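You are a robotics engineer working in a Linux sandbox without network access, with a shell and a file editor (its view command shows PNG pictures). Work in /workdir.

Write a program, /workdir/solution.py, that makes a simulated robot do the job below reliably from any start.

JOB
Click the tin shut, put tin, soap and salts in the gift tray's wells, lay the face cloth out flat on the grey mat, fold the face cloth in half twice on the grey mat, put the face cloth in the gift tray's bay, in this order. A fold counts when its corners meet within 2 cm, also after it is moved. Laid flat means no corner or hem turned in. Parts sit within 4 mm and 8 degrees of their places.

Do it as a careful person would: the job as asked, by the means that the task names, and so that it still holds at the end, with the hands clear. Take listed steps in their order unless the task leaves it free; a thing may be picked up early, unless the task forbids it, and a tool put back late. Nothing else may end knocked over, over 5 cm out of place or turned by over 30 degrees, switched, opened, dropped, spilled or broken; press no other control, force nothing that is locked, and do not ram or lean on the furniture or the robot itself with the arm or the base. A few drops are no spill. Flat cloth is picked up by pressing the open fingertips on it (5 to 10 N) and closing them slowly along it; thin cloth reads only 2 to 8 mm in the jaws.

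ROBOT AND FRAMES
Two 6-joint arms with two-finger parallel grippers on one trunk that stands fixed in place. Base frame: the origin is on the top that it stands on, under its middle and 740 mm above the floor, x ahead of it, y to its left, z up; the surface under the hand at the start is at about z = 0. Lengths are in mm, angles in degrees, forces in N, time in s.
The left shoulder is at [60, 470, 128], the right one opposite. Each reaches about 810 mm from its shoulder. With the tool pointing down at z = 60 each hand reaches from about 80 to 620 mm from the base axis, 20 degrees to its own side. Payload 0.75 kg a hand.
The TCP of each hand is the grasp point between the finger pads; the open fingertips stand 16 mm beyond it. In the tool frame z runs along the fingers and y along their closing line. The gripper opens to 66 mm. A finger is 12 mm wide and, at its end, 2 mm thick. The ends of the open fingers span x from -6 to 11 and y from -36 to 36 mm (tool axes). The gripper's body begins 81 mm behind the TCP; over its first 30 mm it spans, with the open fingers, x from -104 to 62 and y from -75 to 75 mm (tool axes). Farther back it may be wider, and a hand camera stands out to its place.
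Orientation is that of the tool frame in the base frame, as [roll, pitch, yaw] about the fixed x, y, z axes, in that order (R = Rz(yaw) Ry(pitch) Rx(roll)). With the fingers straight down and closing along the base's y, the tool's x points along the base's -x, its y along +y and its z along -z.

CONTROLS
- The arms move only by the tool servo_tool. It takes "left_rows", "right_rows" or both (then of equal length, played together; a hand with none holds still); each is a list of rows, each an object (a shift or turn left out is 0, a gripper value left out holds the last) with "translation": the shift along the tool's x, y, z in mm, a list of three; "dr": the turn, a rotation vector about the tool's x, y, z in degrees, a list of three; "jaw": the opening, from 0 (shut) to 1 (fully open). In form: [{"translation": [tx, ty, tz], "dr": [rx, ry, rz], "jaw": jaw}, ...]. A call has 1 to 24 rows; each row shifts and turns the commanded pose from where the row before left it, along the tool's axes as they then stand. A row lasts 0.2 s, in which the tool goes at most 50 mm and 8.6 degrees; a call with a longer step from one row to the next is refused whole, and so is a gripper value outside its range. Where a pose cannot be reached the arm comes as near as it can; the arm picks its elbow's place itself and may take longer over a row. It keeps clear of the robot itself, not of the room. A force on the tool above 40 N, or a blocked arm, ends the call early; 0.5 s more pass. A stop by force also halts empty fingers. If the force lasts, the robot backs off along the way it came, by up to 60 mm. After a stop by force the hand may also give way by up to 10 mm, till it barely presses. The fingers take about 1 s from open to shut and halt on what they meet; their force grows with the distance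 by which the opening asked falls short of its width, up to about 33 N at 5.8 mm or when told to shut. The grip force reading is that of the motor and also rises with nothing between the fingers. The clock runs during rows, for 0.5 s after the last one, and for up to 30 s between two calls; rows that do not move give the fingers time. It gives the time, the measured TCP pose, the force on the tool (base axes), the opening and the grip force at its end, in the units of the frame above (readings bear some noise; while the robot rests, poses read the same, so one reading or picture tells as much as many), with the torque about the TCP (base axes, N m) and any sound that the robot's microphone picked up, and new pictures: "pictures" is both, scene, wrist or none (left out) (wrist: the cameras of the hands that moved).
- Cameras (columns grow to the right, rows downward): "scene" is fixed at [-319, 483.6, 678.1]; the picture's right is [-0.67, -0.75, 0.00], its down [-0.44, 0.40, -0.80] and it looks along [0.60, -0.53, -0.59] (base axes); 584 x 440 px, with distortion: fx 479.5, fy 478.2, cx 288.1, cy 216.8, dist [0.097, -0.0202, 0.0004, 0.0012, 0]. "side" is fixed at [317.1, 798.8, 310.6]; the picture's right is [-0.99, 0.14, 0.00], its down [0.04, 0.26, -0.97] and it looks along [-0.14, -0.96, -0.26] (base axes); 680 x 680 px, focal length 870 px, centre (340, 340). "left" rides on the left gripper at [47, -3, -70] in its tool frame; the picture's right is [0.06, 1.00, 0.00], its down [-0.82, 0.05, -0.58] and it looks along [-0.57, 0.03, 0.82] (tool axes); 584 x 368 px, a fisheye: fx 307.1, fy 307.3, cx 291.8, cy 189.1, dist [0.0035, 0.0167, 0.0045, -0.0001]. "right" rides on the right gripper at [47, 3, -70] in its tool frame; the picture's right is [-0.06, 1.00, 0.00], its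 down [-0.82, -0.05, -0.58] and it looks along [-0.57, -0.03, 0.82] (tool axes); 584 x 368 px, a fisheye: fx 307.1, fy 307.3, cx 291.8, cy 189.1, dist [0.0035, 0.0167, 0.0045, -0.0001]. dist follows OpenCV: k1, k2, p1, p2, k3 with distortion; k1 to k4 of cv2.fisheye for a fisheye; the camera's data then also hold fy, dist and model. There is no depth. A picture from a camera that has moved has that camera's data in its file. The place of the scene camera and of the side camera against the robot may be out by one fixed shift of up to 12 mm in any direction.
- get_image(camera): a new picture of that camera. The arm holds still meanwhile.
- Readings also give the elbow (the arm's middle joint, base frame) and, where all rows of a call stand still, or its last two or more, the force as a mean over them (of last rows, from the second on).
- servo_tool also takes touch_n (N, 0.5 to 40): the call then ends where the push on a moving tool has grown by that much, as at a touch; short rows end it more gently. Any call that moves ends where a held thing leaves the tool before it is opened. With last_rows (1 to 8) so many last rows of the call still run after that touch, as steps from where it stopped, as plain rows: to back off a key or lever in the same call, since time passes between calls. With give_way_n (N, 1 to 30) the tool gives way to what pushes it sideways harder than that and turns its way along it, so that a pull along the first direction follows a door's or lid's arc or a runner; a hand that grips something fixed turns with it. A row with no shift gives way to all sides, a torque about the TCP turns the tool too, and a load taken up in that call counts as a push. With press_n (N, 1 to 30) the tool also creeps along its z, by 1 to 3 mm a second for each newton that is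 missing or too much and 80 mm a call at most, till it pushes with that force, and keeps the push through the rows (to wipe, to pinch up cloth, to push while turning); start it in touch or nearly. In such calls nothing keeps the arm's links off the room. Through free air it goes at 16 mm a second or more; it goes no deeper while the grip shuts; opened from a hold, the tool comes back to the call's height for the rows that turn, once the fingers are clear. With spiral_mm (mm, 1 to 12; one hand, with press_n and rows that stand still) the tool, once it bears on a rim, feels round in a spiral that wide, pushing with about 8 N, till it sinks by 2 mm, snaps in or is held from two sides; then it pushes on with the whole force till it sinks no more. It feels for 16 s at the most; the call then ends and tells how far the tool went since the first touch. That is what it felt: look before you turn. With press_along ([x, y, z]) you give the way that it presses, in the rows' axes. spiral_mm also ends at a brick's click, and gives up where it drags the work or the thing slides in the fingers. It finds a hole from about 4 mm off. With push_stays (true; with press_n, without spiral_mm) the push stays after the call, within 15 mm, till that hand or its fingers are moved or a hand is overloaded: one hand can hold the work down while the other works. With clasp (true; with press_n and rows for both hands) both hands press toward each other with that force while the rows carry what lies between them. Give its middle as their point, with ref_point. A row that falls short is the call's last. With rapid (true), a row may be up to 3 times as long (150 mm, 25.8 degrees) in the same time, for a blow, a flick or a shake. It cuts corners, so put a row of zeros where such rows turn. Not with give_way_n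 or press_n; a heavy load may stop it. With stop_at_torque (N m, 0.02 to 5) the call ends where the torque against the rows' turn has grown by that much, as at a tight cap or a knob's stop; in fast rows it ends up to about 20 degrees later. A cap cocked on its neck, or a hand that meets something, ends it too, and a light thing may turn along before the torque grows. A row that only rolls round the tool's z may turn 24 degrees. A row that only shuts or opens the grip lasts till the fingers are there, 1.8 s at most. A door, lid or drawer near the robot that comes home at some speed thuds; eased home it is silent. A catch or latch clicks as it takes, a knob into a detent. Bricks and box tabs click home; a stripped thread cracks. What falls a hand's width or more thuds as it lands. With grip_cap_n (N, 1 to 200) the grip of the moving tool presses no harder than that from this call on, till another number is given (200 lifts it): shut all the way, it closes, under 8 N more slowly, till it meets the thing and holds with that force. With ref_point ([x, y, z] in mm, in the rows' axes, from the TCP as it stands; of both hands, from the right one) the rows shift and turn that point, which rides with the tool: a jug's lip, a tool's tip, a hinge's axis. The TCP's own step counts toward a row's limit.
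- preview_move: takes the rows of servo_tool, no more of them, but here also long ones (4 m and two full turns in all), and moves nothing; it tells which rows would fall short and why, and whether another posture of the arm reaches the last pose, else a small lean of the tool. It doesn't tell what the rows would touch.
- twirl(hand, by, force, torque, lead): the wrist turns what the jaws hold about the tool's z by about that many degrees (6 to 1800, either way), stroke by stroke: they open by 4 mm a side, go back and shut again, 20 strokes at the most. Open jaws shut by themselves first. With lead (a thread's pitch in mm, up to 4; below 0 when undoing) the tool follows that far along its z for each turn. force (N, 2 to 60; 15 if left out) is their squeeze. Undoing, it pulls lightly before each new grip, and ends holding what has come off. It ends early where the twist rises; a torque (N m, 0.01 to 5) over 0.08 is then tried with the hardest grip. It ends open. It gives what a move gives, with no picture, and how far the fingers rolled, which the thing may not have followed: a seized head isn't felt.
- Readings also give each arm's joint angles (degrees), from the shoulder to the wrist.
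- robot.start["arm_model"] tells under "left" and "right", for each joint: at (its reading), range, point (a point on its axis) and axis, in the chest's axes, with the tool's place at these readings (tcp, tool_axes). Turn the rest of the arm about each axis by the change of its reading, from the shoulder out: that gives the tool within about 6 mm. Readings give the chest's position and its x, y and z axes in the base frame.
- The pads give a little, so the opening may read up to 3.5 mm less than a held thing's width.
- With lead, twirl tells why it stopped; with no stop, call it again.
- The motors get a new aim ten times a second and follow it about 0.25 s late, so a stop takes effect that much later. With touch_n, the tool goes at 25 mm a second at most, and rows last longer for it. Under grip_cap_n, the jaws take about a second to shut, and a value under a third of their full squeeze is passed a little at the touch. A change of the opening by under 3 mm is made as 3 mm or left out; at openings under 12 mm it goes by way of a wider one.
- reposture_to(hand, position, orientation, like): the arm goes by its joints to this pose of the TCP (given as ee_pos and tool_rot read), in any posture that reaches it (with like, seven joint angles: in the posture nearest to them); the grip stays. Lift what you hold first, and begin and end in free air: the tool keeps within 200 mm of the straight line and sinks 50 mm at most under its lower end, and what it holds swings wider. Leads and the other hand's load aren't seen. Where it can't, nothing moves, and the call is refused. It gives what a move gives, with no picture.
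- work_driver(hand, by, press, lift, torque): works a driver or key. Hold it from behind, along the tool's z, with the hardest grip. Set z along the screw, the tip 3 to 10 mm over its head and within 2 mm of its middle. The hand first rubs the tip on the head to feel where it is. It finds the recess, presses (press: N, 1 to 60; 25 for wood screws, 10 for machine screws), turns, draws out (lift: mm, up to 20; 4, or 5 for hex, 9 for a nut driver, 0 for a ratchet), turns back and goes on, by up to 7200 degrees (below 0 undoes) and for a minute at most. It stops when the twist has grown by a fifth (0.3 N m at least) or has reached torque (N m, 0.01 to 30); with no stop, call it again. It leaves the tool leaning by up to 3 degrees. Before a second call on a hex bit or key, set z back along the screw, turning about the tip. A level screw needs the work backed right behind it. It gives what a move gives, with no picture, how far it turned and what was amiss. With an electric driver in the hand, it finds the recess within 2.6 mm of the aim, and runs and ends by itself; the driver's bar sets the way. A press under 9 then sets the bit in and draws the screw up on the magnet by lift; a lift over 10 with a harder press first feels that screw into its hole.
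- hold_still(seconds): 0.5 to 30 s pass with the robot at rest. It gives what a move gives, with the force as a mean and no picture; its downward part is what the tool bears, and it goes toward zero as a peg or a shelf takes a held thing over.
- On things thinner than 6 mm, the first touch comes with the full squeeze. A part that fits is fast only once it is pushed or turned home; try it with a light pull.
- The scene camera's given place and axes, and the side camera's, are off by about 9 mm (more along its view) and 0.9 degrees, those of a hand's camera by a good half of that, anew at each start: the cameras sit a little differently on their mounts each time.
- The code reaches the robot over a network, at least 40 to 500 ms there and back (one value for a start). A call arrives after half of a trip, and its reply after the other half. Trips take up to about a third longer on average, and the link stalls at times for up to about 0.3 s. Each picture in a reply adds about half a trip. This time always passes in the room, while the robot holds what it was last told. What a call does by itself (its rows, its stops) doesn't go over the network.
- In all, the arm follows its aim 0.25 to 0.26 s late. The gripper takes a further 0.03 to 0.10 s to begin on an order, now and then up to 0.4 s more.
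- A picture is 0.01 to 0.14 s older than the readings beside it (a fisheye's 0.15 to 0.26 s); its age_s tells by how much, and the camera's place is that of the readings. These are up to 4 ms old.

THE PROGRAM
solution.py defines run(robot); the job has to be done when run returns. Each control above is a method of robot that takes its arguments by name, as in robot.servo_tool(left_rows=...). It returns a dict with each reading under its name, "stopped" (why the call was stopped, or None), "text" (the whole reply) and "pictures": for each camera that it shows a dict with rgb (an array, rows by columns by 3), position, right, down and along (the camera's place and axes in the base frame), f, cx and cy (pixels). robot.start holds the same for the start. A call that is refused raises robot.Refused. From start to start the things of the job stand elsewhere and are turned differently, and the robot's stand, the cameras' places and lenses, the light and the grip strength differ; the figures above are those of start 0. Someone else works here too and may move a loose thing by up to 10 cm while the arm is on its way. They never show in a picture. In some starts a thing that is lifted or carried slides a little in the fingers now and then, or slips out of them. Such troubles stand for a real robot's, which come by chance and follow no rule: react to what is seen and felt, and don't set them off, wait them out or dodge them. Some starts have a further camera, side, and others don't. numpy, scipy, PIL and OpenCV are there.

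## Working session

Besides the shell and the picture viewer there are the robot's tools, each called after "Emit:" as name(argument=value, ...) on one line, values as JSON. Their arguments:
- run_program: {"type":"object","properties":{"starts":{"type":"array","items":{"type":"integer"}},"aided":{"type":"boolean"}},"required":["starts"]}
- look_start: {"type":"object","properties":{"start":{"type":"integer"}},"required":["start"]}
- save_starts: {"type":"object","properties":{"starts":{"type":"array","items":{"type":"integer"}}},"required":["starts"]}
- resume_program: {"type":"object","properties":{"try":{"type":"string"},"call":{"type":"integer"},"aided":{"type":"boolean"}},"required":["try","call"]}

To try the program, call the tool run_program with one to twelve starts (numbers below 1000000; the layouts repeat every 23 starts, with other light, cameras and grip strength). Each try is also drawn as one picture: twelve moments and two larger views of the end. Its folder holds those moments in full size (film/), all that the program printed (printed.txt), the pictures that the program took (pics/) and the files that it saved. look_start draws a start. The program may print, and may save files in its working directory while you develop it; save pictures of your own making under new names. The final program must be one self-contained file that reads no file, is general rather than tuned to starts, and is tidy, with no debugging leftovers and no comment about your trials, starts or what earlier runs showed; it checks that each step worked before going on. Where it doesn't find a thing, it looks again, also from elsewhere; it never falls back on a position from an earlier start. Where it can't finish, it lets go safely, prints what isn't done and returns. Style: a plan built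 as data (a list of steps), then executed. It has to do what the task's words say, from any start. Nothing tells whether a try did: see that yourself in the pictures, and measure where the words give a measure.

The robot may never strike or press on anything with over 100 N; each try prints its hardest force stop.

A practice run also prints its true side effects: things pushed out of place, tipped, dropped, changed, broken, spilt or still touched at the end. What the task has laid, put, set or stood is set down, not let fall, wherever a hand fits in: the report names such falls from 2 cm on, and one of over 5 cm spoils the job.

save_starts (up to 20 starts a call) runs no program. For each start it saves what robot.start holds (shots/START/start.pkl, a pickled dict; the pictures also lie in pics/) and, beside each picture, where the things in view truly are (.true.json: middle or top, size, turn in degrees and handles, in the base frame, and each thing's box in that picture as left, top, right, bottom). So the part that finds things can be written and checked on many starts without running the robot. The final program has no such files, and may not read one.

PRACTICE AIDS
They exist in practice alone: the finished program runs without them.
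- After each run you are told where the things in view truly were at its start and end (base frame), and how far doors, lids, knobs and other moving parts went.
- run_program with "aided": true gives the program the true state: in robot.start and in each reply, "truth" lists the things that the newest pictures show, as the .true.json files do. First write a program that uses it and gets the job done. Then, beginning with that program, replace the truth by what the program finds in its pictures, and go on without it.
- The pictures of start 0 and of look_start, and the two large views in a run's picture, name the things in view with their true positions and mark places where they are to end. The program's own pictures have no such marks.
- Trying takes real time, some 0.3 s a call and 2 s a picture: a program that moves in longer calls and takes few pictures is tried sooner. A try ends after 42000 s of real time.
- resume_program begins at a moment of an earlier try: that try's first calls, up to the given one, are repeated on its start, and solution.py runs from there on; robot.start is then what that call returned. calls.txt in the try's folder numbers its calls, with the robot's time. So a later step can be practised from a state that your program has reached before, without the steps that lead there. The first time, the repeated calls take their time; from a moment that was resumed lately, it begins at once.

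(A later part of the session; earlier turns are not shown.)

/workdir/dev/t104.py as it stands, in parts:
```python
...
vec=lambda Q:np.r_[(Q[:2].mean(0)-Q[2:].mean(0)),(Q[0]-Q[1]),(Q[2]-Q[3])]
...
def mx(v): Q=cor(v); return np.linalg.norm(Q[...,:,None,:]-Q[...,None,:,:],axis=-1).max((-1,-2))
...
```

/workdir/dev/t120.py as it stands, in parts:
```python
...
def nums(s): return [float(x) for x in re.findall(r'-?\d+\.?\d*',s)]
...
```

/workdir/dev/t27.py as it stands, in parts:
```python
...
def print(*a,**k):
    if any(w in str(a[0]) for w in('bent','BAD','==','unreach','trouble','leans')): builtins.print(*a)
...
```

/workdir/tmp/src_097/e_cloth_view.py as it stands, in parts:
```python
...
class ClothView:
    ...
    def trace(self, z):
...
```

```bash
cd /workdir; cat > dev/t122.py <<'E'
exec(open('/workdir/dev/t120.py').read().split("if __name__=='__main__':\n  print(len(R))")[0])
X=[];Y=[];Z=[]
for r in R:
    T=[l[1:].strip() for l in open(glob.glob('/workdir/runs/%03d_start%d/trace.txt'%(r['run'],r['s']))[0]) if l.startswith('!')]
    i=max(k for k,l in enumerate(T) if l.startswith('bay')); sq=[l for l in T[i:] if l.startswith('square')]; pre=[l for l in T[:i] if l.startswith('square')]
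    if not sq or r['run'] in (81,104): continue
    s=np.array(nums(sq[0])[:5]); C=None
    X.append(np.r_[s,nums(pre[-1])[:5]]); Y.append(np.r_[vec(r['B'][:,:2]),mx(vec(r['B'][:,:2]))]); Z.append(r['s'])
X,Y=np.array(X),np.array(Y); print(len(X)); 
for x,y,z in sorted(zip(X.tolist(),Y.tolist(),Z),key=lambda v:v[1][1]): print(z,f(x[:5]),'|',f(x[5:]),'|',f(y))
E
python3 dev/t122.py; sed -n 1,196p src/e_cloth_view.py
```

```text
68
571 143 130 139 136   6 | 139 140 145 138   4 |  -5 -17  -7  -3   9  -7  22
527 137 134 139 139   8 | 139 141 146 138  10 |  -9 -14  -3   6  11   2  22
480 134 129 140 142   4 | 139 137 150 143   2 |  14 -14  -8   2  -2 -17  29
409 144 138 135 139   6 | 141 135 143 139   3 |  -2 -12  -6   6   5  -5  17
372 129 133 145 138   4 | 143 136 148 142   4 |  -4 -11 -12  -3   8  -1  18
548 136 131 145 139   5 | 137 137 147 136   3 |   6 -11  -7   1  14  -9  23
604 131 130 144 139   5 | 137 137 149 139   3 |   7 -10  -9   0   9  -4  20
290 139 130 140 139   4 | 139 142 145 138   3 |  -3  -9 -11   1   9   5  17
305 135 137 142 135   3 | 138 137 147 140   3 |   7  -9  -9  -3  13  -1  20
406 137 131 138 140   5 | 140 142 145 140   8 |  -6  -9  -6   7  10   7  18
408 128 143 139 139   4 | 137 136 147 137   3 |   4  -9  -8   1  12   1  17
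385 131 142 138 137   5 | 140 138 145 139   3 |  -2  -8  -7   3   8   2  13
407 139 130 145 136   4 | 137 136 154 142   3 |  -1  -8 -17   0   1  -9  17
410 135 135 146 137   4 | 141 139 145 137   3 |   0  -8  -8   5  12  -4  16
601 137 131 133 140   5 | 139 141 148 139   9 |  -6  -8  -2  10  11   1  18
573 140 134 144 136   4 | 138 139 147 138   3 |   1  -8 -11   6  13   2  16
286 144 130 140 138   5 | 136 135 147 136   2 |   4  -8  -8   2  16  -1  18
291 138 143 131 137   5 | 138 139 148 140   3 |   0  -8  -8   5  10  -4  15
300 145 134 138 137   5 | 139 138 146 136   4 |   4  -7  -4   7  18   5  19
304 140 131 132 138   5 | 141 135 145 137   4 |   2  -7  -8   5   8 -11  18
550 132 130 146 138   4 | 139 138 146 141   3 |  -2  -7 -16  -1   6   5  16
414 137 130 141 137   4 | 139 135 145 134   3 |   2  -6  -8   8  12  -4  17
287 128 139 140 139   5 | 140 144 147 137   7 |   2  -6 -10   0  10   5  12
479 140 133 145 137   3 | 138 135 144 138   3 |   4  -5 -10   3  14   7  16
607 130 135 141 137   4 | 140 140 142 138   5 |  -0  -5 -13   3  10   7  14
380 139 141 140 145   8 | 140 151 146 143  10 |  -5  -4  -5  28  11   3  28
514 143 134 135 140   4 | 138 138 152 140   3 |   8  -4 -12   0   8  -1  19
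403 145 132 139 138   5 | 141 139 146 137   4 |   7  -4  -5   4  19   4  19
411 131 133 139 138   5 | 139 137 144 136   3 |   3  -4  -7   6   9 -12  17
617 140 138 134 137   4 | 140 142 144 140   7 |  -2  -4  -4  16  12   6  16
279 140 131 140 137   5 | 140 136 148 139   3 |   4  -4 -10   4  13  -3  17
284 132 134 141 139   4 | 140 136 147 139   3 |  -2  -4 -13   0   8   5  14
502 144 132 131 138   6 | 141 140 145 139   4 |   1  -4  -3  13  11  -4  14
412 134 136 132 137   5 | 140 138 143 137   5 |  -2  -3  -2  17   6   1  17
500 131 135 140 134   5 | 139 138 144 138   5 |  -2  -3  -3  19  14   3  19
550 131 138 137 137   8 | 142 139 145 136   4 |   0  -3  -6  21  12  -5  22
706 127 132 140 140   7 | 140 137 145 137   3 |   5  -3  -9   1  13  -3  17
483 137 133 136 136   4 | 138 135 147 137   3 |  -0  -2 -11   8  14   5  15
386 140 131 142 138   4 | 140 136 144 136   3 |  -0  -2 -14   0  11  12  16
606 131 146 139 122   4 | 137 136 151 137   3 |   1  -2 -13  -2   7   4  13
375 141 133 143 139   4 | 140 139 145 136   4 |   8  -2 -10   4  12   3  19
594 142 130 143 135   4 | 138 135 148 137   2 |   4  -2  -9   9  16   6  17
377 137 128 141 136   4 | 139 136 146 134   3 |   6  -1 -10   5  10  -5  17
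404 137 132 143 135   3 | 138 138 146 137   4 |   5  -1  -7  11  15   7  17
445 145 131 135 139   5 | 139 140 145 135   4 |   8  -1  -8   7  14   1  19
527 133 135 143 139   7 | 146 136 145 140   7 |   0  -0 -16  13  12 -12  21
292 128 129 150 138   4 | 137 136 150 139   2 |   6   0 -14   2   8   4  17
468 130 148 138 129   4 | 137 134 149 138   2 |  -1   0 -15   0   5   4  15
491 135 146 137 130   5 | 138 135 149 139   3 |   0   0 -12   4  11   4  13
525 142 136 139 135   5 | 140 137 149 138   3 |   4   0  -9  12  14  -4  18
602 139 136 147 142   4 | 137 137 152 141   3 |   6   0 -12  -1   6   6  16
503 135 129 131 142   5 | 138 136 148 138   3 |   7   1  -9   5  13   3  18
390 133 133 145 138   5 | 140 137 147 138   4 |   4   2  -8  10  13   1  14
405 137 132 135 138   5 | 139 134 144 140   3 |   0   2  -6   6   6   3   8
477 131 144 139 135   5 | 141 136 144 137   5 |   2   2  -6   4  11  -6  13
295 139 135 142 136   4 | 142 142 150 134   7 |   2   2 -14   6  11  -3  15
484 139 136 132 136   5 | 140 139 144 135   4 |   0   3  -8   5   8   1   9
603 139 136 139 137   5 | 139 137 145 139   5 |   2   3  -5   7  16  15  22
605 128 132 140 141   7 | 141 137 147 138   4 |   6   3 -13   5  12  -1  19
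379 133 137 143 137   4 | 142 138 145 136   4 |  -2   4 -12   8   8   1  14
371 137 134 142 136   4 | 139 137 140 137   4 |   6   4  -8   6   8   0  14
278 141 130 137 141   4 | 136 135 152 137   3 |   9   4 -11   6   5  -1  17
389 136 132 143 135   4 | 141 137 145 134   4 |   2   4  -9   9  12   2  13
368 137 139 135 133   4 | 143 140 147 134   4 |   5   6 -15   4  17   8  22
703 142 133 137 136   4 | 142 144 148 136   6 |   4   6  -5  16  12  -2  17
413 126 126 152 140   5 | 144 140 144 136   6 |  -0   7 -14   7  11   5  16
382 134 142 138 136   5 | 145 145 141 135   7 |   0  11 -12   3  15   5  18
502 129 137 142 136   5 | 150 135 149 136  10 |   3  11 -17  13  21   3  23


# ---------------------------------------------------------------- the cloth in pictures

CLOTH_SIDE, CLOTH_HEIGHT, LAYER = 280.0, 3.0, 6.0


def fit_line(points):
    """A point on the best line, its direction (first point to last) and the points' scatter."""
    middle = points.mean(0)
    _, spread, axes = np.linalg.svd(points - middle, full_matrices=False)
    return middle, axes[0] * np.sign(axes[0] @ (points[-1] - points[0])), spread[1] / math.sqrt(len(points))


def meeting(point_a, way_a, point_b, way_b):
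    return point_a + way_a * ((point_b - point_a) @ across(way_b)) / (way_a @ across(way_b) + 1e-9)


class Corner:
    """A corner of the cloth's outline; `flaw` is small for a true corner that lies flat."""

    def __init__(self, point, inward, angle, flaw):
        self.point, self.inward, self.angle, self.flaw = point, inward, angle, flaw

    def inside(self, depth):
        return self.point + depth * heading(self.inward)


def outside_polygon(points, polygon):
    """How far each point lies outside a polygon; below 0 inside it."""
    polygon = np.asarray(polygon, np.float32)
    return np.array([-cv2.pointPolygonTest(polygon, (float(x), float(y)), True) for x, y in points])


class Sheet:
    """The four-sided figure that fits an outline where it is `shown`. Its corners: far right, far left, near left,
    near right."""

    def __init__(self, outline, shown=slice(None)):
        corners = cv2.boxPoints(cv2.minAreaRect(outline.astype(np.float32))).astype(float)
        corners = np.array(sorted(corners, key=lambda corner: (bearing(corner - corners.mean(0)) + 90) % 360))
        for reach in (16, 6, 4):
            lines = [self.edge(outline[shown], a, b, reach) for a, b in zip(corners, np.roll(corners, -1, 0))]
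            corners = np.array([meeting(*lines[k - 1], *lines[k]) for k in range(4)])
        self.corners, self.middle = corners, corners.mean(0)
        self.sides = norm(np.roll(corners, -1, 0) - corners)
        self.ahead = unit(corners[0] + corners[1] - corners[2] - corners[3])
        self.size = np.array([self.sides[1::2].mean(), self.sides[::2].mean()])
        self.misfit = max(np.abs(outside_polygon(outline[shown], corners)).max(initial=0),
                          outside_polygon(corners, outline).max() - 2)

    @staticmethod
    def edge(outline, start, end, reach):
        way = unit(end - start)
        share = (outline - start) @ way / norm(end - start)
        near = (np.abs((outline - start) @ across(way)) < reach) & (np.abs(share - 0.5) < 0.44)
        return fit_line(outline[near][np.argsort(share[near])])[:2] if near.sum() > 12 else (start, way)

    def corner(self, index):
        return Corner(self.corners[index], bearing(self.middle - self.corners[index]), 90.0, 0.0)

    def from_open_corner(self, offsets):
        """Points at these distances ahead and to the right of the near left corner."""
        return self.corners[2] + np.asarray(offsets) @ unit(self.corners[[1, 3]] - self.corners[2])


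class ClothView:
    """The cloth's outline on the table, anticlockwise in steps of 2 mm, from one picture."""

    STEP = 2.0

    def __init__(self, camera, z=CLOTH_HEIGHT, surely=False):
        self.camera, self.clear = camera, clear_mask(camera.rgb, 3, surely)
        self.outline, self.open = np.zeros((0, 2)), np.zeros(0, bool)
        red, green, blue = np.moveaxis(cv2.GaussianBlur(camera.rgb, (0, 0), 0.8).astype(int), -1, 0)
        pink, glare = cloth_mask(camera.rgb), (red > 240) & (blue > 185) & (green - blue < 24)
        labels, _ = ndimage.label(pink | glare)
        patches = []
        for label in np.flatnonzero(np.bincount(labels[pink], minlength=1) > 300):
            pixels = np.argwhere(pink & (labels == label))[:, ::-1]
            middle = camera.on_plane(pixels.mean(0), z)
            if -120 < middle[0] < 620 and abs(middle[1]) < 750:
                patches.append((labels == label) & hull_mask(pixels, pink.shape))
        self.mask = ndimage.binary_fill_holes(max(patches, key=np.sum)) if patches else None
        if patches:
            self.trace(z)

    def trace(self, z):
        fine = cv2.resize(cv2.GaussianBlur(self.mask.astype(np.float32), (0, 0), 0.6), None, fx=3, fy=3)
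        contours, _ = cv2.findContours((fine > 0.5).astype(np.uint8), cv2.RETR_EXTERNAL, cv2.CHAIN_APPROX_NONE)
        pixels = ndimage.gaussian_filter1d((max(contours, key=len)[:, 0] - 1) / 3, 2, axis=0, mode="wrap")
        points = self.camera.on_plane(pixels, z)[:, :2]
        free = sample(self.clear.astype(np.uint8), pixels, 0) > 0
        if cv2.contourArea(points.astype(np.float32), True) < 0:
            points, free = points[::-1], free[::-1]
        along = np.r_[0, np.cumsum(np.minimum(norm(np.diff(points, axis=0)), 10))]
        marks = np.arange(0, along[-1], self.STEP)
        self.outline = np.stack([np.interp(marks, along, values) for values in points.T], -1)
        self.open = np.interp(marks, along, free) > 0.99

    @property
    def whole(self):
        return len(self.open) > 0 and self.open.mean() > 0.99

    @property
    def sheet(self):
        return Sheet(self.outline, ndimage.minimum_filter1d(self.open, 11, mode="wrap"))

    @property
    def area(self):
        return cv2.contourArea(self.outline.astype(np.float32)) if len(self.outline) else 0.0

    @property
    def middle(self):
        moments = cv2.moments(self.outline.astype(np.float32))
        return np.array([moments["m10"], moments["m01"]]) / moments["m00"]

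    def front(self, way, depth):
        """The point `depth` inside the outline, straight that way from its middle."""
        ray = self.middle + np.outer(np.arange(0, 260, 2.0), way)
        return ray[max(np.flatnonzero(outside_polygon(ray, self.outline) < -depth), default=0)]

    def corner_near(self, corner, legs, reach=45.0):
        """The corner expected near that point, whose two edges run about along `legs`; None if it does not show."""
        if not len(self.outline):
            return None
        normals = across(unit(np.roll(self.outline, -2, 0) - np.roll(self.outline, 2, 0)))
        ways = unit(legs)
        edges = [self.outline[self.open & (normals @ other > 0.85)] for other in ways[::-1]]
        shifts = np.arange(-reach, reach + 1, 3.0)
        best = (0.0, None)
        for angle in range(-16, 17, 2):
            axes = ways @ turn([0, 0, angle])[:2, :2].T
            votes = []
            for edge, order, length in zip(edges, (1, -1), norm(legs)):
                along, off = ((edge - corner) @ np.linalg.inv(axes[::order])).T
                within = (along > shifts[:, None] + 12) & (along < shifts[:, None] + length)
                votes.append(within @ np.exp(-((off[:, None] - shifts) / 3) ** 2))
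            score = votes[0] * votes[1].T
            if score.max() > best[0]:
                best = (score.max(), corner + shifts[list(np.unravel_index(score.argmax(), score.shape))] @ axes, axes)
        if best[0] < 40:
            return None
        _, corner, axes = best
        lines = []
        for edge, way, length in zip(edges, axes, norm(legs)):
            along = (edge - corner) @ way
            near = (np.abs((edge - corner) @ across(way)) < 4) & (along > 0) & (along < length)
            points = edge[near][np.argsort(along[near])]
            lines.append(fit_line(points)[:2] if np.ptp(along[near]) > 35 else (points.mean(0), way))
        return meeting(*lines[0], *lines[1])

    def dog_eared(self):
        """Whether a corner is rolled back over the twice-folded cloth: its edges cast lines of shadow on the top."""
        spots = self.sheet.from_open_corner(np.mgrid[25:121, 35:126].T)
        pixels = self.camera.pixels(raised(spots.reshape(-1, 2), 5 * LAYER))
        shade, clear = (sample(image.astype(np.float32), pixels).reshape(spots.shape[:2])
                        for image in (self.camera.rgb[..., 1], self.clear))
        shade = ndimage.gaussian_filter(np.log(shade + 10), 1.5)
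        lines = (ndimage.grey_closing(shade, 17) - shade) * (ndimage.minimum_filter(clear, 9) > 0.99)
        print("!  lines %.3f" % np.percentile(lines[8:-8, 8:-8], 98))  # DEBUG
        return np.percentile(lines[8:-8, 8:-8], 98) > 0.2

    def full_square(self):
        """The corners of the square that the cloth would cover if it lay open."""
        best = (-1.0, None)
        for angle in range(90):
            axes = np.array([heading(angle), heading(angle + 90)])
            local = self.outline @ axes.T
            ends = np.array([np.percentile(local, 2, 0) + CLOTH_SIDE / 2, np.percentile(local, 98, 0) - CLOTH_SIDE / 2])
            for x, y in np.ndindex(2, 2):
                centre = np.array([ends[x, 0], ends[y, 1]])
                score = np.exp(-(outside_box(local, centre, (CLOTH_SIDE, CLOTH_SIDE)) / 4) ** 2).sum()
                if score > best[0]:
                    best = (score, box_corners(centre, (CLOTH_SIDE, CLOTH_SIDE)) @ axes)
        return best[1]

    def corners(self, leg=34):
        """The outline's sharp corners, the best first."""
        count, far, near = len(self.outline), round(leg / self.STEP), 3
        if count < 4 * far:
            return []
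        before, after = (unit(np.roll(self.outline, shift, 0) - self.outline) for shift in (7, -7))
        bend = np.where((across(after) * before).sum(1) > 0, (before * after).sum(1), -1)
        found = []
        for index in np.flatnonzero((bend > -0.62) & (bend == ndimage.maximum_filter1d(bend, 13, mode="wrap"))):
            legs = [(index + way * np.arange(near, far + 1)) % count for way in (-1, 1)]
            if not self.open[(index + np.arange(-10, 11)) % count].all():
                continue
            legs = [leg[np.logical_and.accumulate(self.open[leg])] for leg in legs]
            (point_a, way_a, scatter_a), (point_b, way_b, scatter_b) = (fit_line(self.outline[leg]) for leg in legs)
            point = meeting(point_a, way_a, point_b, way_b)
            angle = math.degrees(math.acos(np.clip(way_a @ way_b, -1, 1)))
            flaw = abs(angle - 90) / 10 + scatter_a + scatter_b + norm(self.outline - point).min() / 2
            found.append(Corner(point, bearing(way_a + way_b), angle, flaw))
        return sorted(found, key=lambda corner: corner.flaw)
```

```bash
cd /workdir; cat dev/e29.py; cat dev/e37.py; cat dev/e35.py; for d in runs/067_*; do grep '^!' $d/trace.txt | grep -E 'V |bay|again|redo|slid|free' | cut -c1-150; done | head -70
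```

```text
def trayc(F):
    t=truth(F.world.rig.reply,'gift tray') or truth(F.world.rig.robot.get_image(camera='scene'),'gift tray')
    return np.round(t['centre'][:2] if 'centre' in t else t['middle'][:2]).astype(int)
def axes(F):
    sq=Sheet(F.view.outline); C=trueC(F); K=np.roll(sq.corners,2-int(norm(sq.corners-C[:,:2].mean(0)).argmin()),0)
    return K,unit(K[2]-K[3]+K[1]-K[0]),unit(K[1]-K[2]+K[0]-K[3])
def look(F): F.find(carry(F.world.tray,raised(BAY_CENTRE,0))[:2],BAY_FLOOR+3*LAYER,0.65,F.left)
def back(F,mode,length=35):
    K,al,ac=axes(F); d=unit(K[0]-K[2]); arm,rig,H=F.left,F.world.rig,F.hands; a=K[0]-d*36; b=a+d*length
    before=trueC(F)[:,:2].mean(0); print('   pre',tell(F,al)); t0=trayc(F)
    if mode=='press': H.slide({arm:(a,b)},force=2,height=BAY_FLOOR+33)
    else:
        p=H.reach(arm,stance(a,0,arm.outward(a))); F.world.travel(arm,shifted(p,up=75),jaw=0,rest=0)
        rig.lower(arm,p,(50,mode+6,mode)); z=arm.pose()[2]; f=arm.force[2]
        rig.go(arm,shifted(p,d*length,mode),speed=40); print('   at',z,f,arm.pose()[2],arm.force); H.rise([arm])
    print('!  back',mode,tell(F,al),'mv%.0f'%((trueC(F)[:,:2].mean(0)-before)@d),trayc(F)-t0)
def again(F,mode):
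    look(F); K,al,ac=axes(F); arm,W,H=F.left,F.world,F.hands; d=unit(K[0]-K[2]); grip=None
    point=K[2]-al*31+ac*19
    for tilt,flip in product(sorted(range(-28,29,4),key=abs),(0,180)):
        p=swung(stance(point,BAY_FLOOR,arm.facing(point,bearing(-al)+flip),-al*tilt),ac*13)
        if grip is None and H.fits(arm,p) and H.fits(arm,shifted(p,up=60)): grip=p
    if grip is None: raise Trouble('no grip')
    room=-outside_box(carry(inverse(W.tray),raised(point-ac*33,0)),BAY_CENTRE,BAY_SIZE)
    if room<6: raise Trouble('no room %.0f'%room)
    print('   pre',tell(F,al)); W.travel(arm,shifted(grip,up=60),jaw=FULL_GAP,rest=0); H.pinch({arm:grip},14,6,FULL_GAP)
    print('   took',arm.gap,tell(F,al))
    end=shifted(grip,carry(W.tray,raised(BAY_CENTRE,0))[:2]-K.mean(0)+ac*15-d*17,13)
    off={'base':0,'push':-25,'drag':30}[mode]
    up=[H.reach(arm,shifted(grip,d*r,z)) for r,z in F.LIFTING]
    down=[H.reach(arm,shifted(end,d*(r+off),z)) for r,z in F.LAYING]
    if off: down+=[H.reach(arm,shifted(end,d*off,-4)),H.reach(arm,shifted(end,up=-4))]
    H.carry({arm:up+down},90); print('   laid',arm.gap,tell(F,al))
    W.rig.stay([arm],5,jaw=FULL_GAP); H.rise([arm]); print('!  again',mode,tell(F,al)); look(F)
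_plan=plan
def plan(W):
    steps=_plan(W); F=steps[6].action.__self__; n=variant(); print('! V',n)
    for k,name in ((6,'lay_flat'),(7,'fold_once'),(8,'fold_twice'),(9,'pack')):
        def wrapped(k=k,f=getattr(F,name)): snap(F,str(k)); f()
        setattr(F,name,wrapped); steps[k]=steps[k]._replace(action=wrapped)
    way=F.way_into_bay; F.way_into_bay=lambda g,d,m:way(g,d,m+d*17)
    M=('press',29,33)
    def extra():
        snap(F,'10'); back(F,M[n%3])
        for k in (1,2):
            again(F,('push','drag')[(n//3+k)%2]); back(F,M[(n+k)%3])
    return steps[:10]+[Step('extra',extra)]
ECHO=0

_N=[None]
_variant=variant
def variant():
    if _N[0] is None: _N[0]=_variant()
    return _N[0]

VARY=lambda n:(VARIANTS[n%len(VARIANTS)][0],)
def pack(self):
    v=dict(lean=0,mix=1.0,share=None,speed=90,inset=31,swing=13,pause=3,endz=0,tray=True); v.update(VARIANTS[variant()%len(VARIANTS)][1])
    vars(self).update({k:x for k,x in v.items() if k.isupper()})
    hands, arm, square = self.hands, self.left, self.view.sheet; rig=hands.rig
    self.packer.find_tray()
    corner, diagonal = square.corners[2], unit(square.middle - square.corners[2])
    grip, inward = self.corner_grip(square)
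    grip = swung(shifted(grip,unit(square.corners[3]-corner)*(v['inset']-31)),inward*(v['swing']-13))
    path = self.way_into_bay(grip, diagonal, square.middle - grip[:2] - inward * 15)
    self.world.park(self.right)
    self.world.travel(arm, shifted(grip, up=60), jaw=FULL_GAP, rest=2, pictures="wrist")
    seen = hands.close_view(arm, 2.5 * LAYER).corner_near(corner, unit(square.corners[[1, 3]] - corner) * 70)
    print("!  stack", grip.round(), None if seen is None else (seen - corner).round(1), uv(self, across(square.ahead), seen))
    if seen is None: raise Trouble("the folded face cloth is not where it was")
    grip = shifted(grip, seen - corner)
    T = turn([0, 0, path[-1][3] - grip[3]])[:2, :2]; d2,i2=T@diagonal,T@inward
    hands.pinch({arm: grip}, 4, 14, self.PRESS, FULL_GAP)
    print("!  took", arm.gap, (arm.pose() - grip)[:3].round(), tell(self))
    hands.carry({arm: [hands.reach(arm, shifted(grip, diagonal * run, rise)) for run, rise in self.LIFTING]}, v['speed'])
    print("!  hang", arm.gap, tell(self), path[0].round(), path[-1].round())
    self.world.travel(arm, path[0], height=212, speed=120, pictures='both')
    if v['lean']:
        w=unit(i2*(1-v['mix']/2)+d2*v['mix']/2)
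        for most in range(v['lean'],-1,-10):
            p=[swung(q,-w*most*s) for q,s in zip(path,v['share'])]
            if all(hands.fits(arm,q) for q in p): break
        print('!  lean',most); path=p
        hands.carry({arm: path[:1]}, 90, rest=v['pause'], pictures='both')
    hands.carry({arm: path[1:3]}, v['speed'], rest=0, pictures='both')
    hands.carry({arm: path[3:]}, v['speed'], pictures='both')
    print("!  laid", arm.gap, tell(self))
    rig.stay([arm], 5, jaw=FULL_GAP)
    hands.rise([arm])
    print("!  free", tell(self, T @ across(square.ahead)))
    self.find(carry(self.world.tray, raised(BAY_CENTRE, 0))[:2], BAY_FLOOR + 3 * LAYER, 0.65, arm)
    print("!  bay", tell(self, T @ across(square.ahead)), (carry(inverse(self.world.tray), raised(self.view.middle, 0))[:2] - BAY_CENTRE).round())
    if not self.lies_in_bay(): raise Trouble("the face cloth does not lie in the bay")
Folder.pack=pack
def op(F,kind,bite=19,force=10,swing=13,inset=70):
    hands,arm,W=F.hands,F.right,F.world; rig=hands.rig; sq=F.view.sheet; K=sq.corners; way=across(sq.ahead)
    if kind=='crease':
        along=unit(K[0]-K[3]); inward=across(along); g=K[3]+along*inset+inward*bite; k=1.0
    else:
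        inward=unit(K[2]-K[0]); along=-across(inward); g=K[0]+inward*(bite+8); k=1.42
    grip=None
    for tilt,flip in product(sorted(range(-28,29,4),key=abs),(0,180)):
        p=swung(stance(g,0,arm.facing(g,bearing(along)+flip),along*tilt),inward*swing)
        if grip is None and hands.fits(arm,p) and hands.fits(arm,shifted(p,up=60)): grip=p
    if grip is None: raise Trouble('no grip')
    W.travel(arm,shifted(grip,up=65),jaw=FULL_GAP,rest=2,pictures='wrist')
    print('!  op',kind,grip.round(),tell(F,way))
    hands.pinch({arm:grip},2,18,force,FULL_GAP)
    print('!  took2',arm.gap,(arm.pose()-grip)[:3].round(),tell(F,way))
    end=shifted(grip,-inward*8,13)
    up=[hands.reach(arm,shifted(grip,inward*r*k,z*k)) for r,z in ((2,40/k),(5,90),(20,140),(60,165))]
    path=[hands.reach(arm,shifted(end,inward*r*k,z*k)) for r,z in ((135,150),(115,120),(88,86),(56,50),(28,24),(8,6),(0,0))]
    hands.carry({arm:up},90); print('!  hang2',arm.gap,tell(F,way))
    hands.carry({arm:path},90,pictures='scene')
    print('!  laid2',arm.gap,tell(F,way))
    rig.stay([arm],5,jaw=FULL_GAP); hands.rise([arm]); r=tell(F,way); print('!  free2',r)
    F.find(sq.middle,3*LAYER,0.65); print('!  moved',(F.view.middle-sq.middle).round(),F.view.sheet.sides.round())
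    return r.startswith('<4') and int(r[3:].split()[0])<45
OPS=[('crease',{}),('corner',{})]
def run(robot):
    W=World(Rig(robot)); steps=_plan(W); n=variant(); F=steps[6].action.__self__; kind,v=OPS[n%3//2]; print('! V',n,kind)
    try:
        for k in (0,5,6,7,8,9):
            if k>6: snap(F,str(k))
            steps[k].action()
        snap(F,'10')
        for m in range(2):
            if not op(F,kind,**v): break
    except Trouble as e: print('! trouble',e)
    clear_hands(W)
! V 8
!  free <4:15 al[-6  7  4 -5] ac[ 7  0 -2 -5] z[39 30 23  9] top44>
!  bay <4:15 al[-6  7  4 -5] ac[ 7  0 -2 -5] z[39 30 23  9] top44> [ 8. -5.]
!  again drag <4:13 al[-5  7  4 -6] ac[ 3  0 -2  0] z[43 36 29  9] top43>
!  again push <4:22 al[-1  7  2 -9] ac[  6   5   0 -11] z[33 29 22  9] top40>
! V 3
!  free <4:25 al[  3   6   5 -14] ac[  7  -5   7 -10] z[25 14 10  9] top42>
!  bay <4:25 al[  3   6   5 -14] ac[  7  -5   7 -10] z[25 14 10  9] top42> [ 4. 14.]
! V 11
!  free <4:19 al[-9  8  8 -6] ac[ 4 -4 -4  4] z[33 18 12  9] top44>
!  bay <4:19 al[-9  8  8 -6] ac[ 4 -4 -4  4] z[33 18 12  9] top44> [-23.   0.]
!  again push <4:20 al[ -2   9   3 -11] ac[10 -3 -7  0] z[40 32 24 19] top48>
!  again drag <4:22 al[  0  11   0 -11] ac[ 1 -2  1 -1] z[31 19 12  9] top42>
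! V 0
!  free <4:24 al[-3 11  0 -7] ac[-8 -3 -2 12] z[28 14  9 11] top45>
!  bay <4:24 al[-3 11  0 -7] ac[-8 -3 -2 12] z[28 14  9 11] top45> [-10. -12.]
!  again drag <0.29 [ 27  10 154 147]>
!  again push <0.29 [ 20  15 189 183]>
! V 7
!  free <4:24 al[-3 10  0 -7] ac[-13  -6   8  11] z[35 18 18 14] top43>
!  bay <4:24 al[-4 11  0 -7] ac[-13  -6   8  11] z[37 19 19 15] top43> [ -9. -15.]
! V 2
!  free <4:16 al[-8  8  4 -3] ac[-4 -5  5  4] z[38 28 20 15] top42>
!  bay <4:16 al[-8  8  4 -3] ac[-4 -5  5  4] z[38 28 20 15] top42> [14. -4.]
!  again drag <0.29 [ 24  16 138 130]>
!  again push <0.30 [ 18  15 163 156]>
! V 10
!  free <4:24 al[  1   9   1 -12] ac[12  1 -5 -8] z[39 28 17  9] top41>
!  bay <4:24 al[  1   9   1 -12] ac[12  1 -5 -8] z[39 28 17  9] top41> [ 10. -14.]
!  again push <4:37 al[ 0  7  3 -9] ac[ 17   5  -2 -19] z[32 28 19 15] top49>
!  again drag <4:30 al[  0   6   4 -10] ac[ 15   1  -1 -14] z[32 25 16 12] top43>
! V 5
!  free <4:16 al[-6  4  6 -4] ac[ 1 -4  7 -5] z[46 35 26  9] top49>
!  bay <4:16 al[-6  4  6 -4] ac[ 1 -4  7 -5] z[46 35 26  9] top49> [  7. -12.]
!  again push <4:22 al[-2  5  3 -6] ac[  3  -2   9 -11] z[32 21 17 13] top56>
!  again drag <4:14 al[-3  5  5 -7] ac[-3 -6  8  1] z[31 16 14  9] top47>
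! V 6
!  free <4:19 al[-1  2  5 -5] ac[ 2 -4  9 -8] z[41 24 22  9] top55>
!  bay <4:19 al[-1  2  5 -5] ac[ 2 -4  9 -8] z[41 24 22  9] top55> [ 4. -5.]
!  again drag <4:18 al[ 1  2  6 -8] ac[ 4 -5  6 -5] z[42 28 23  9] top54>
!  again push <4:21 al[ 4  1  2 -7] ac[  5  -3   8 -11] z[32 14 12 17] top44>
! V 1
!  free <4:14 al[-5  6  6 -7] ac[ 0 -3  5 -2] z[42 28 22 14] top45>
!  bay <4:14 al[-5  6  6 -7] ac[ 0 -3  5 -2] z[42 28 22 14] top45> [-9.  6.]
!  again drag <4:19 al[-3  5  6 -8] ac[-4 -8  6  6] z[39 26 19 12] top49>
!  again push <4:23 al[  4   5   4 -13] ac[  0 -10   4   5] z[25 14  9  9] top44>
! V 9
! again the soap
! again the soap
! again the salts
! again the salts
! again the salts
! again the salts
! again the salts
! again the salts
! not done: put the salts in their well; make room on the mat; lay the face cloth out flat; fold the face cloth in half; fold the face cloth in half a
! V 4
!  free <4:20 al[ -1   9   2 -11] ac[-1 -1  1  1] z[37 25 19 18] top43>
!  bay <4:20 al[ -1   9   2 -11] ac[-1 -1  1  1] z[37 25 19 18] top43> [-5. -3.]
!  again push <4:23 al[  4   7   0 -11] ac[ 4  6 -2 -8] z[27 16 13 16] top43>
```

```bash
cd /workdir; cat src/b_rig.py; sed -n '/^class Arm/,$p' src/a_base.py; cat dev/build.sh; cat dev/x33.sh; tail -25 dev/e33.py
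```

```text
# ---------------------------------------------------------------- motion

class Rig:
    """Both arms, moved along paths of true poses."""

    def __init__(self, robot):
        self.robot = robot
        self.left, self.right = Arm("left", robot.start), Arm("right", robot.start)
        self.reply = robot.start
        self.snaps = 0

    def call(self, name, **arguments):
        self.reply = getattr(self.robot, name)(**arguments)
        for arm in (self.left, self.right):
            arm.update(self.reply)
        self.snaps += any("snap" in line or "click" in line
                          for line in self.reply["text"].splitlines() if line.startswith("heard"))
        return self.reply

    def move(self, paths, speed=160.0, rest=1, jaw=None, **options):
        """Play `paths` (arm: list of poses, of equal length) together; True if not stopped."""
        tracks = {arm: [] for arm in paths}
        last = {arm: arm.goal for arm in paths}
        for poses in zip(*paths.values()):
            steps = [pose - last[arm] for arm, pose in zip(paths, poses)]
            count = max(1, *(math.ceil(max(norm(step[:3]) / (0.2 * speed), norm(step[3:]) / 7.0) - 1e-6)
                             for step in steps))
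            for arm, step in zip(paths, steps):
                tracks[arm] += [last[arm] + step * (k + 1) / count for k in range(count)]
                last[arm] = tracks[arm][-1]
        return self.play({arm: track + track[-1:] * rest for arm, track in tracks.items()}, jaw, **options)

    def go(self, arm, *poses, **options):
        return self.move({arm: poses}, **options)

    def lower(self, arm, pose, heights, **options):
        """Come down on a pose by steps; each step mends what the joints' friction left of the last."""
        return all(self.go(arm, shifted(pose, up=height), speed=60, **options) for height in heights)

    def unlock(self, arm, pose):
        """Bring an arm whose elbow is nearly straight to a pose by its joints; rows would stall there."""
        if arm.joints[2] < arm.limits[2, 0] + 12:
            tool, like = tool_frame(pose), np.zeros(7)
            like[JOINTS] = arm.posture(pose)[0]
            self.call("reposture_to", hand=arm.side, position=tool[:3, 3].tolist(), like=like.tolist(),
                      orientation=Rotation.from_matrix(tool[:3, :3]).as_euler("xyz", degrees=True).tolist())
            arm.goal, arm.aimed = arm.pose(), arm.joints

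    def stay(self, arms, count=1, jaw=None, **options):
        """Rows that stand still: to work the jaws, to press, or for a picture."""
        return self.play({arm: [None] * count for arm in arms}, jaw, **options)

    def play(self, tracks, jaw=None, pictures=None, **options):
        length = len(next(iter(tracks.values())))
        for first in range(0, length, 24):
            arguments = dict(options)
            if pictures and first + 24 >= length:
                arguments["pictures"] = pictures
            for arm, track in tracks.items():
                gaps = jaw.get(arm) if isinstance(jaw, dict) else jaw
                gaps = list(gaps) if np.ndim(gaps) else [gaps]
                gaps = (gaps + gaps[-1:] * length)[first:first + 24]
                arguments[arm.side + "_rows"] = self.rows(arm, track[first:first + 24], gaps)
            reply = self.call("servo_tool", **arguments)
            stopped = reply["stopped"] or ("out of reach" in reply["text"]
                                           and any(norm((arm.pose() - arm.goal)[:3]) > 15 for arm in tracks))
            if stopped or "press_n" in options:
                for arm in tracks:
                    arm.goal = arm.pose()
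            if stopped:
                return False
        return True

    @staticmethod
    def rows(arm, track, gaps):
        """Rows that take the arm through true poses (None stands still), leading each joint by its lag."""
        joints, _ = arm.solve(arm.read, arm.joints)
        joints = joints - 0.4 * np.clip(joints - arm.aimed, -0.2, 0.2)
        rows, command = [], arm.tool(joints + arm.drift * JOINT_LAG)
        for pose, gap in zip(track, gaps):
            shift = spin = np.zeros(3)
            if pose is not None:
                wanted = arm.solve(tool_frame(pose), joints + arm.offsets)[0] - arm.offsets
                arm.drift = np.clip(arm.drift + (wanted - joints) / 0.12, -1, 1)
                joints, arm.aimed, arm.goal = wanted, wanted, pose
                step = inverse(command) @ arm.tool(joints + arm.drift * JOINT_LAG)
                shift, spin = (part * min(1.0, most / (norm(part) + 1e-9))
                               for part, most in ((step[:3, 3], 49.5), (turn_of(step[:3, :3]), 8.5)))
                command = command @ nudge(np.r_[shift, spin])
            rows.append({"translation": shift.tolist(), "dr": spin.tolist()})
            if gap is not None:
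                rows[-1]["jaw"] = float(np.clip(gap / FULL_GAP, 0, 1))
        return rows
class Arm:
    """One arm's kinematics, its readings and the joint offsets found by calibration."""

    def __init__(self, side, start):
        model = start["arm_model"][side]
        chest = frame(start["chest position"], np.array(start["chest axes"], float).T)
        self.side = side
        self.zero = np.array(model["at"], float)[JOINTS]
        self.limits = np.array(model["range"], float)[JOINTS]
        self.points = carry(chest, np.array(model["point"])[JOINTS])
        self.axes = unit(np.array(model["axis"], float)[JOINTS]) @ chest[:3, :3].T
        self.home = chest @ frame(model["tcp"], Rotation.from_matrix(np.array(model["tool_axes"]).T).as_matrix())
        self.base = self.points[0, :2]
        upper, fore = self.points[2] - self.points[1], self.points[4] - self.points[2]
        self.span = norm(upper) + norm(fore)
        straight = self.zero[2] - math.degrees(math.atan2(np.cross(upper, fore) @ self.axes[2], upper @ fore))
        self.limits[2, 0] = max(self.limits[2, 0], straight + 6)  # the elbow keeps to one side of straight
        self.hand_length = norm(self.home[:3, 3] - self.points[4])
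        self.offsets = np.zeros(6)
        self.update(start)
        self.given_mount = inverse(self.read) @ Camera(start["pictures"][side]).place
        self.mount = self.given_mount
        self.goal = self.pose()
        self.aimed, self.drift = self.joints, np.zeros(6)

    def update(self, reply):
        side = self.side
        rotation = Rotation.from_euler("xyz", reply[side + "_tool_rot"], degrees=True).as_matrix()
        self.read = frame(reply[side + "_ee_pos"], rotation)
        self.joints = np.array(reply[side + "_joint angles"], float)[JOINTS]
        self.force = np.array(reply[side + "_ft_force"], float)
        self.gap = float(reply[side + "_finger_gap"])
        self.grip = float(reply[side + "_grasp_force"])

    def chain(self, joints):
        """The tool's frame and each joint's axis and point at these joint angles."""
        moved, axes, points = np.eye(4), [], []
        for axis, point, angle in zip(self.axes, self.points, joints - self.zero):
            axes.append(moved[:3, :3] @ axis)
            points.append(carry(moved, point))
            rotation = turn(axis * angle)
            moved = moved @ frame(point - rotation @ point, rotation)
        return moved @ self.home, np.array(axes), np.array(points)

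    def tool(self, joints):
        return self.chain(joints)[0]

    def solve(self, target, joints):
        """Joint angles for a tool frame, starting from `joints`, and the miss in mm."""
        for _ in range(40):
            now, axes, points = self.chain(joints)
            miss = np.r_[target[:3, 3] - now[:3, 3], 200 * np.radians(turn_of(target[:3, :3] @ now[:3, :3].T))]
            if norm(miss) < 0.02:
                break
            slope = np.r_[np.cross(axes, now[:3, 3] - points).T, 200 * axes.T]
            step = np.degrees(np.linalg.solve(slope.T @ slope + 25 * np.eye(6), slope.T @ miss))
            joints = np.clip(joints + step * min(1.0, 20 / np.abs(step).max()), *self.limits.T)
        return joints, norm(miss)

    def correction(self, joints, offsets=None):
        """Takes a frame on the hand from where it is read to where it truly is."""
        offsets = self.offsets if offsets is None else offsets
        return self.tool(joints + offsets) @ inverse(self.tool(joints))

    def true_tool(self):
        return self.correction(self.joints) @ self.read

    def outward(self, point):
        """Bearing of a point from the arm's base."""
        return bearing(np.asarray(point[:2]) - self.base)

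    def facing(self, point, yaw, period=360.0):
        """The equivalent of `yaw` that turns the wrist least at that point."""
        ahead = self.outward(point)
        return ahead + wrap(yaw - ahead, period)

    def pose(self):
        tool = self.true_tool()
        return stance_of(tool, self.outward(carry(tool, TIP)))

    def posture(self, pose):
        """Joint angles for a pose, elbow up and wrist unflipped, and the miss in mm."""
        joints = np.array([self.zero[0], 0.0, 90.0, 0.0, 90.0, self.zero[5]])
        swing = self.outward(pose) - self.outward(self.home[:3, 3])
        joints[0] += swing * self.axes[0, 2]
        joints[5] += (pose[3] - swing - bearing(-self.home[:3, 0])) * self.axes[5, 2]
        return self.solve(tool_frame(pose), np.clip(joints, *self.limits.T))

    def reaches(self, pose):
        """Whether the pose is within reach, with room at the joints' ends."""
        wrist = carry(tool_frame(pose), [0, 0, -self.hand_length])
        if norm(wrist - self.points[1]) > self.span - 12 or abs(pose[3] - self.outward(pose)) > 175:
            return False
        joints, miss = self.posture(pose)
        room = np.minimum(joints - self.limits[:, 0], self.limits[:, 1] - joints)
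        return bool(miss < 0.5 and room.min() > 6 and joints[4] > 12)
#!/bin/bash
# usage: build.sh [experiment file]   (with logging wrapper)
cd /workdir
if [ -n "$1" ]; then cat src/[a-y]_*.py dev/cals.py "$@" dev/logwrap.py > solution.py; else cat src/[a-z]_*.py dev/logwrap.py > solution.py; fi
python3 -c "import ast;ast.parse(open('solution.py').read())"
cd /workdir; dev/build.sh dev/tell.py dev/passive.py dev/w.py dev/snap.py dev/e33.py tmp/var.py; sed -i 's/^ECHO=900/ECHO=1300/; s/print("!  \(stack\|hang\|laid\|free\)/print("   \1/' solution.py
    W.travel(arm,shifted(poses[0],up=40),jaw=0,rest=0); W.rig.lower(arm,poses[0],(10,0),rest=0); z0=arm.pose()[2]
    W.rig.go(arm,poses[1],speed=speed,rest=1); z1=arm.pose()[2]; F.hands.rise([arm]); say(F,'rub %d z%.0f %.0f'%(z,z0,z1))
    F.find(sq.middle,3*LAYER,0.65); print('!  moved',(F.view.middle-sq.middle).round())
def tidy(F,force=13,to=0):
    hands,arm,W=F.hands,F.left,F.world; sq=F.view.sheet; corner=sq.corners[2]
    grip,inward=F.corner_grip(sq); W.park(F.right); W.travel(arm,shifted(grip,up=60),jaw=FULL_GAP,rest=2,pictures='wrist')
    seen=hands.close_view(arm,2.5*LAYER).corner_near(corner,unit(sq.corners[[1,3]]-corner)*70); grip=shifted(grip,seen-corner)
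    hands.pinch({arm:grip},4,14,force,FULL_GAP); say(F,'took %.1f'%arm.gap)
    W.rig.go(arm,shifted(arm.goal,up=3),rest=0); W.rig.stay([arm],5,jaw=FULL_GAP); hands.rise([arm]); say(F,'let')
    F.find(sq.middle,3*LAYER,0.65)
def run(robot):
    F=restore(robot,*SNAP,'9'); F.world.rig.robot.get_image(camera='scene'); say(F,'before')
    try: play(F)
    except Trouble as e: print('! trouble',e)
SW=[(28,112,33),(80,68,34),(128,26,44)]
def skims(F,strokes,lean=0,speed=40):
    arm,W=F.right,F.world; sq=F.view.sheet; c=sq.corners[2]; legs=unit(sq.corners[[1,3]]-c); first=True
    for a,b in strokes:
        P=c+np.array([a[:2],b[:2]],float)@legs; way=unit(P[1]-P[0]); yaw=arm.outward(P[0])
        poses=[F.hands.reach(arm,stance(p,z,yaw,way*lean)) for p,z in zip(P,(a[2],b[2]))]
        if first: W.travel(arm,shifted(poses[0],up=40),jaw=0,rest=0); first=False
        W.rig.go(arm,shifted(poses[0],up=22),speed=120,rest=0); W.rig.lower(arm,poses[0],(8,0),rest=0); z0=arm.pose()[2]
        W.rig.go(arm,poses[1],speed=speed,rest=1); z1=arm.pose()[2]; W.rig.go(arm,shifted(poses[1],up=22),speed=80,rest=2,pictures='wrist')
        print('!  z%.0f-%.0f'%(z0,z1),tell(F,np.array([0,1.])),trueC(F)[2,:2].round())
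    F.hands.rise([arm]); F.find(sq.middle,3*LAYER,0.65)
```

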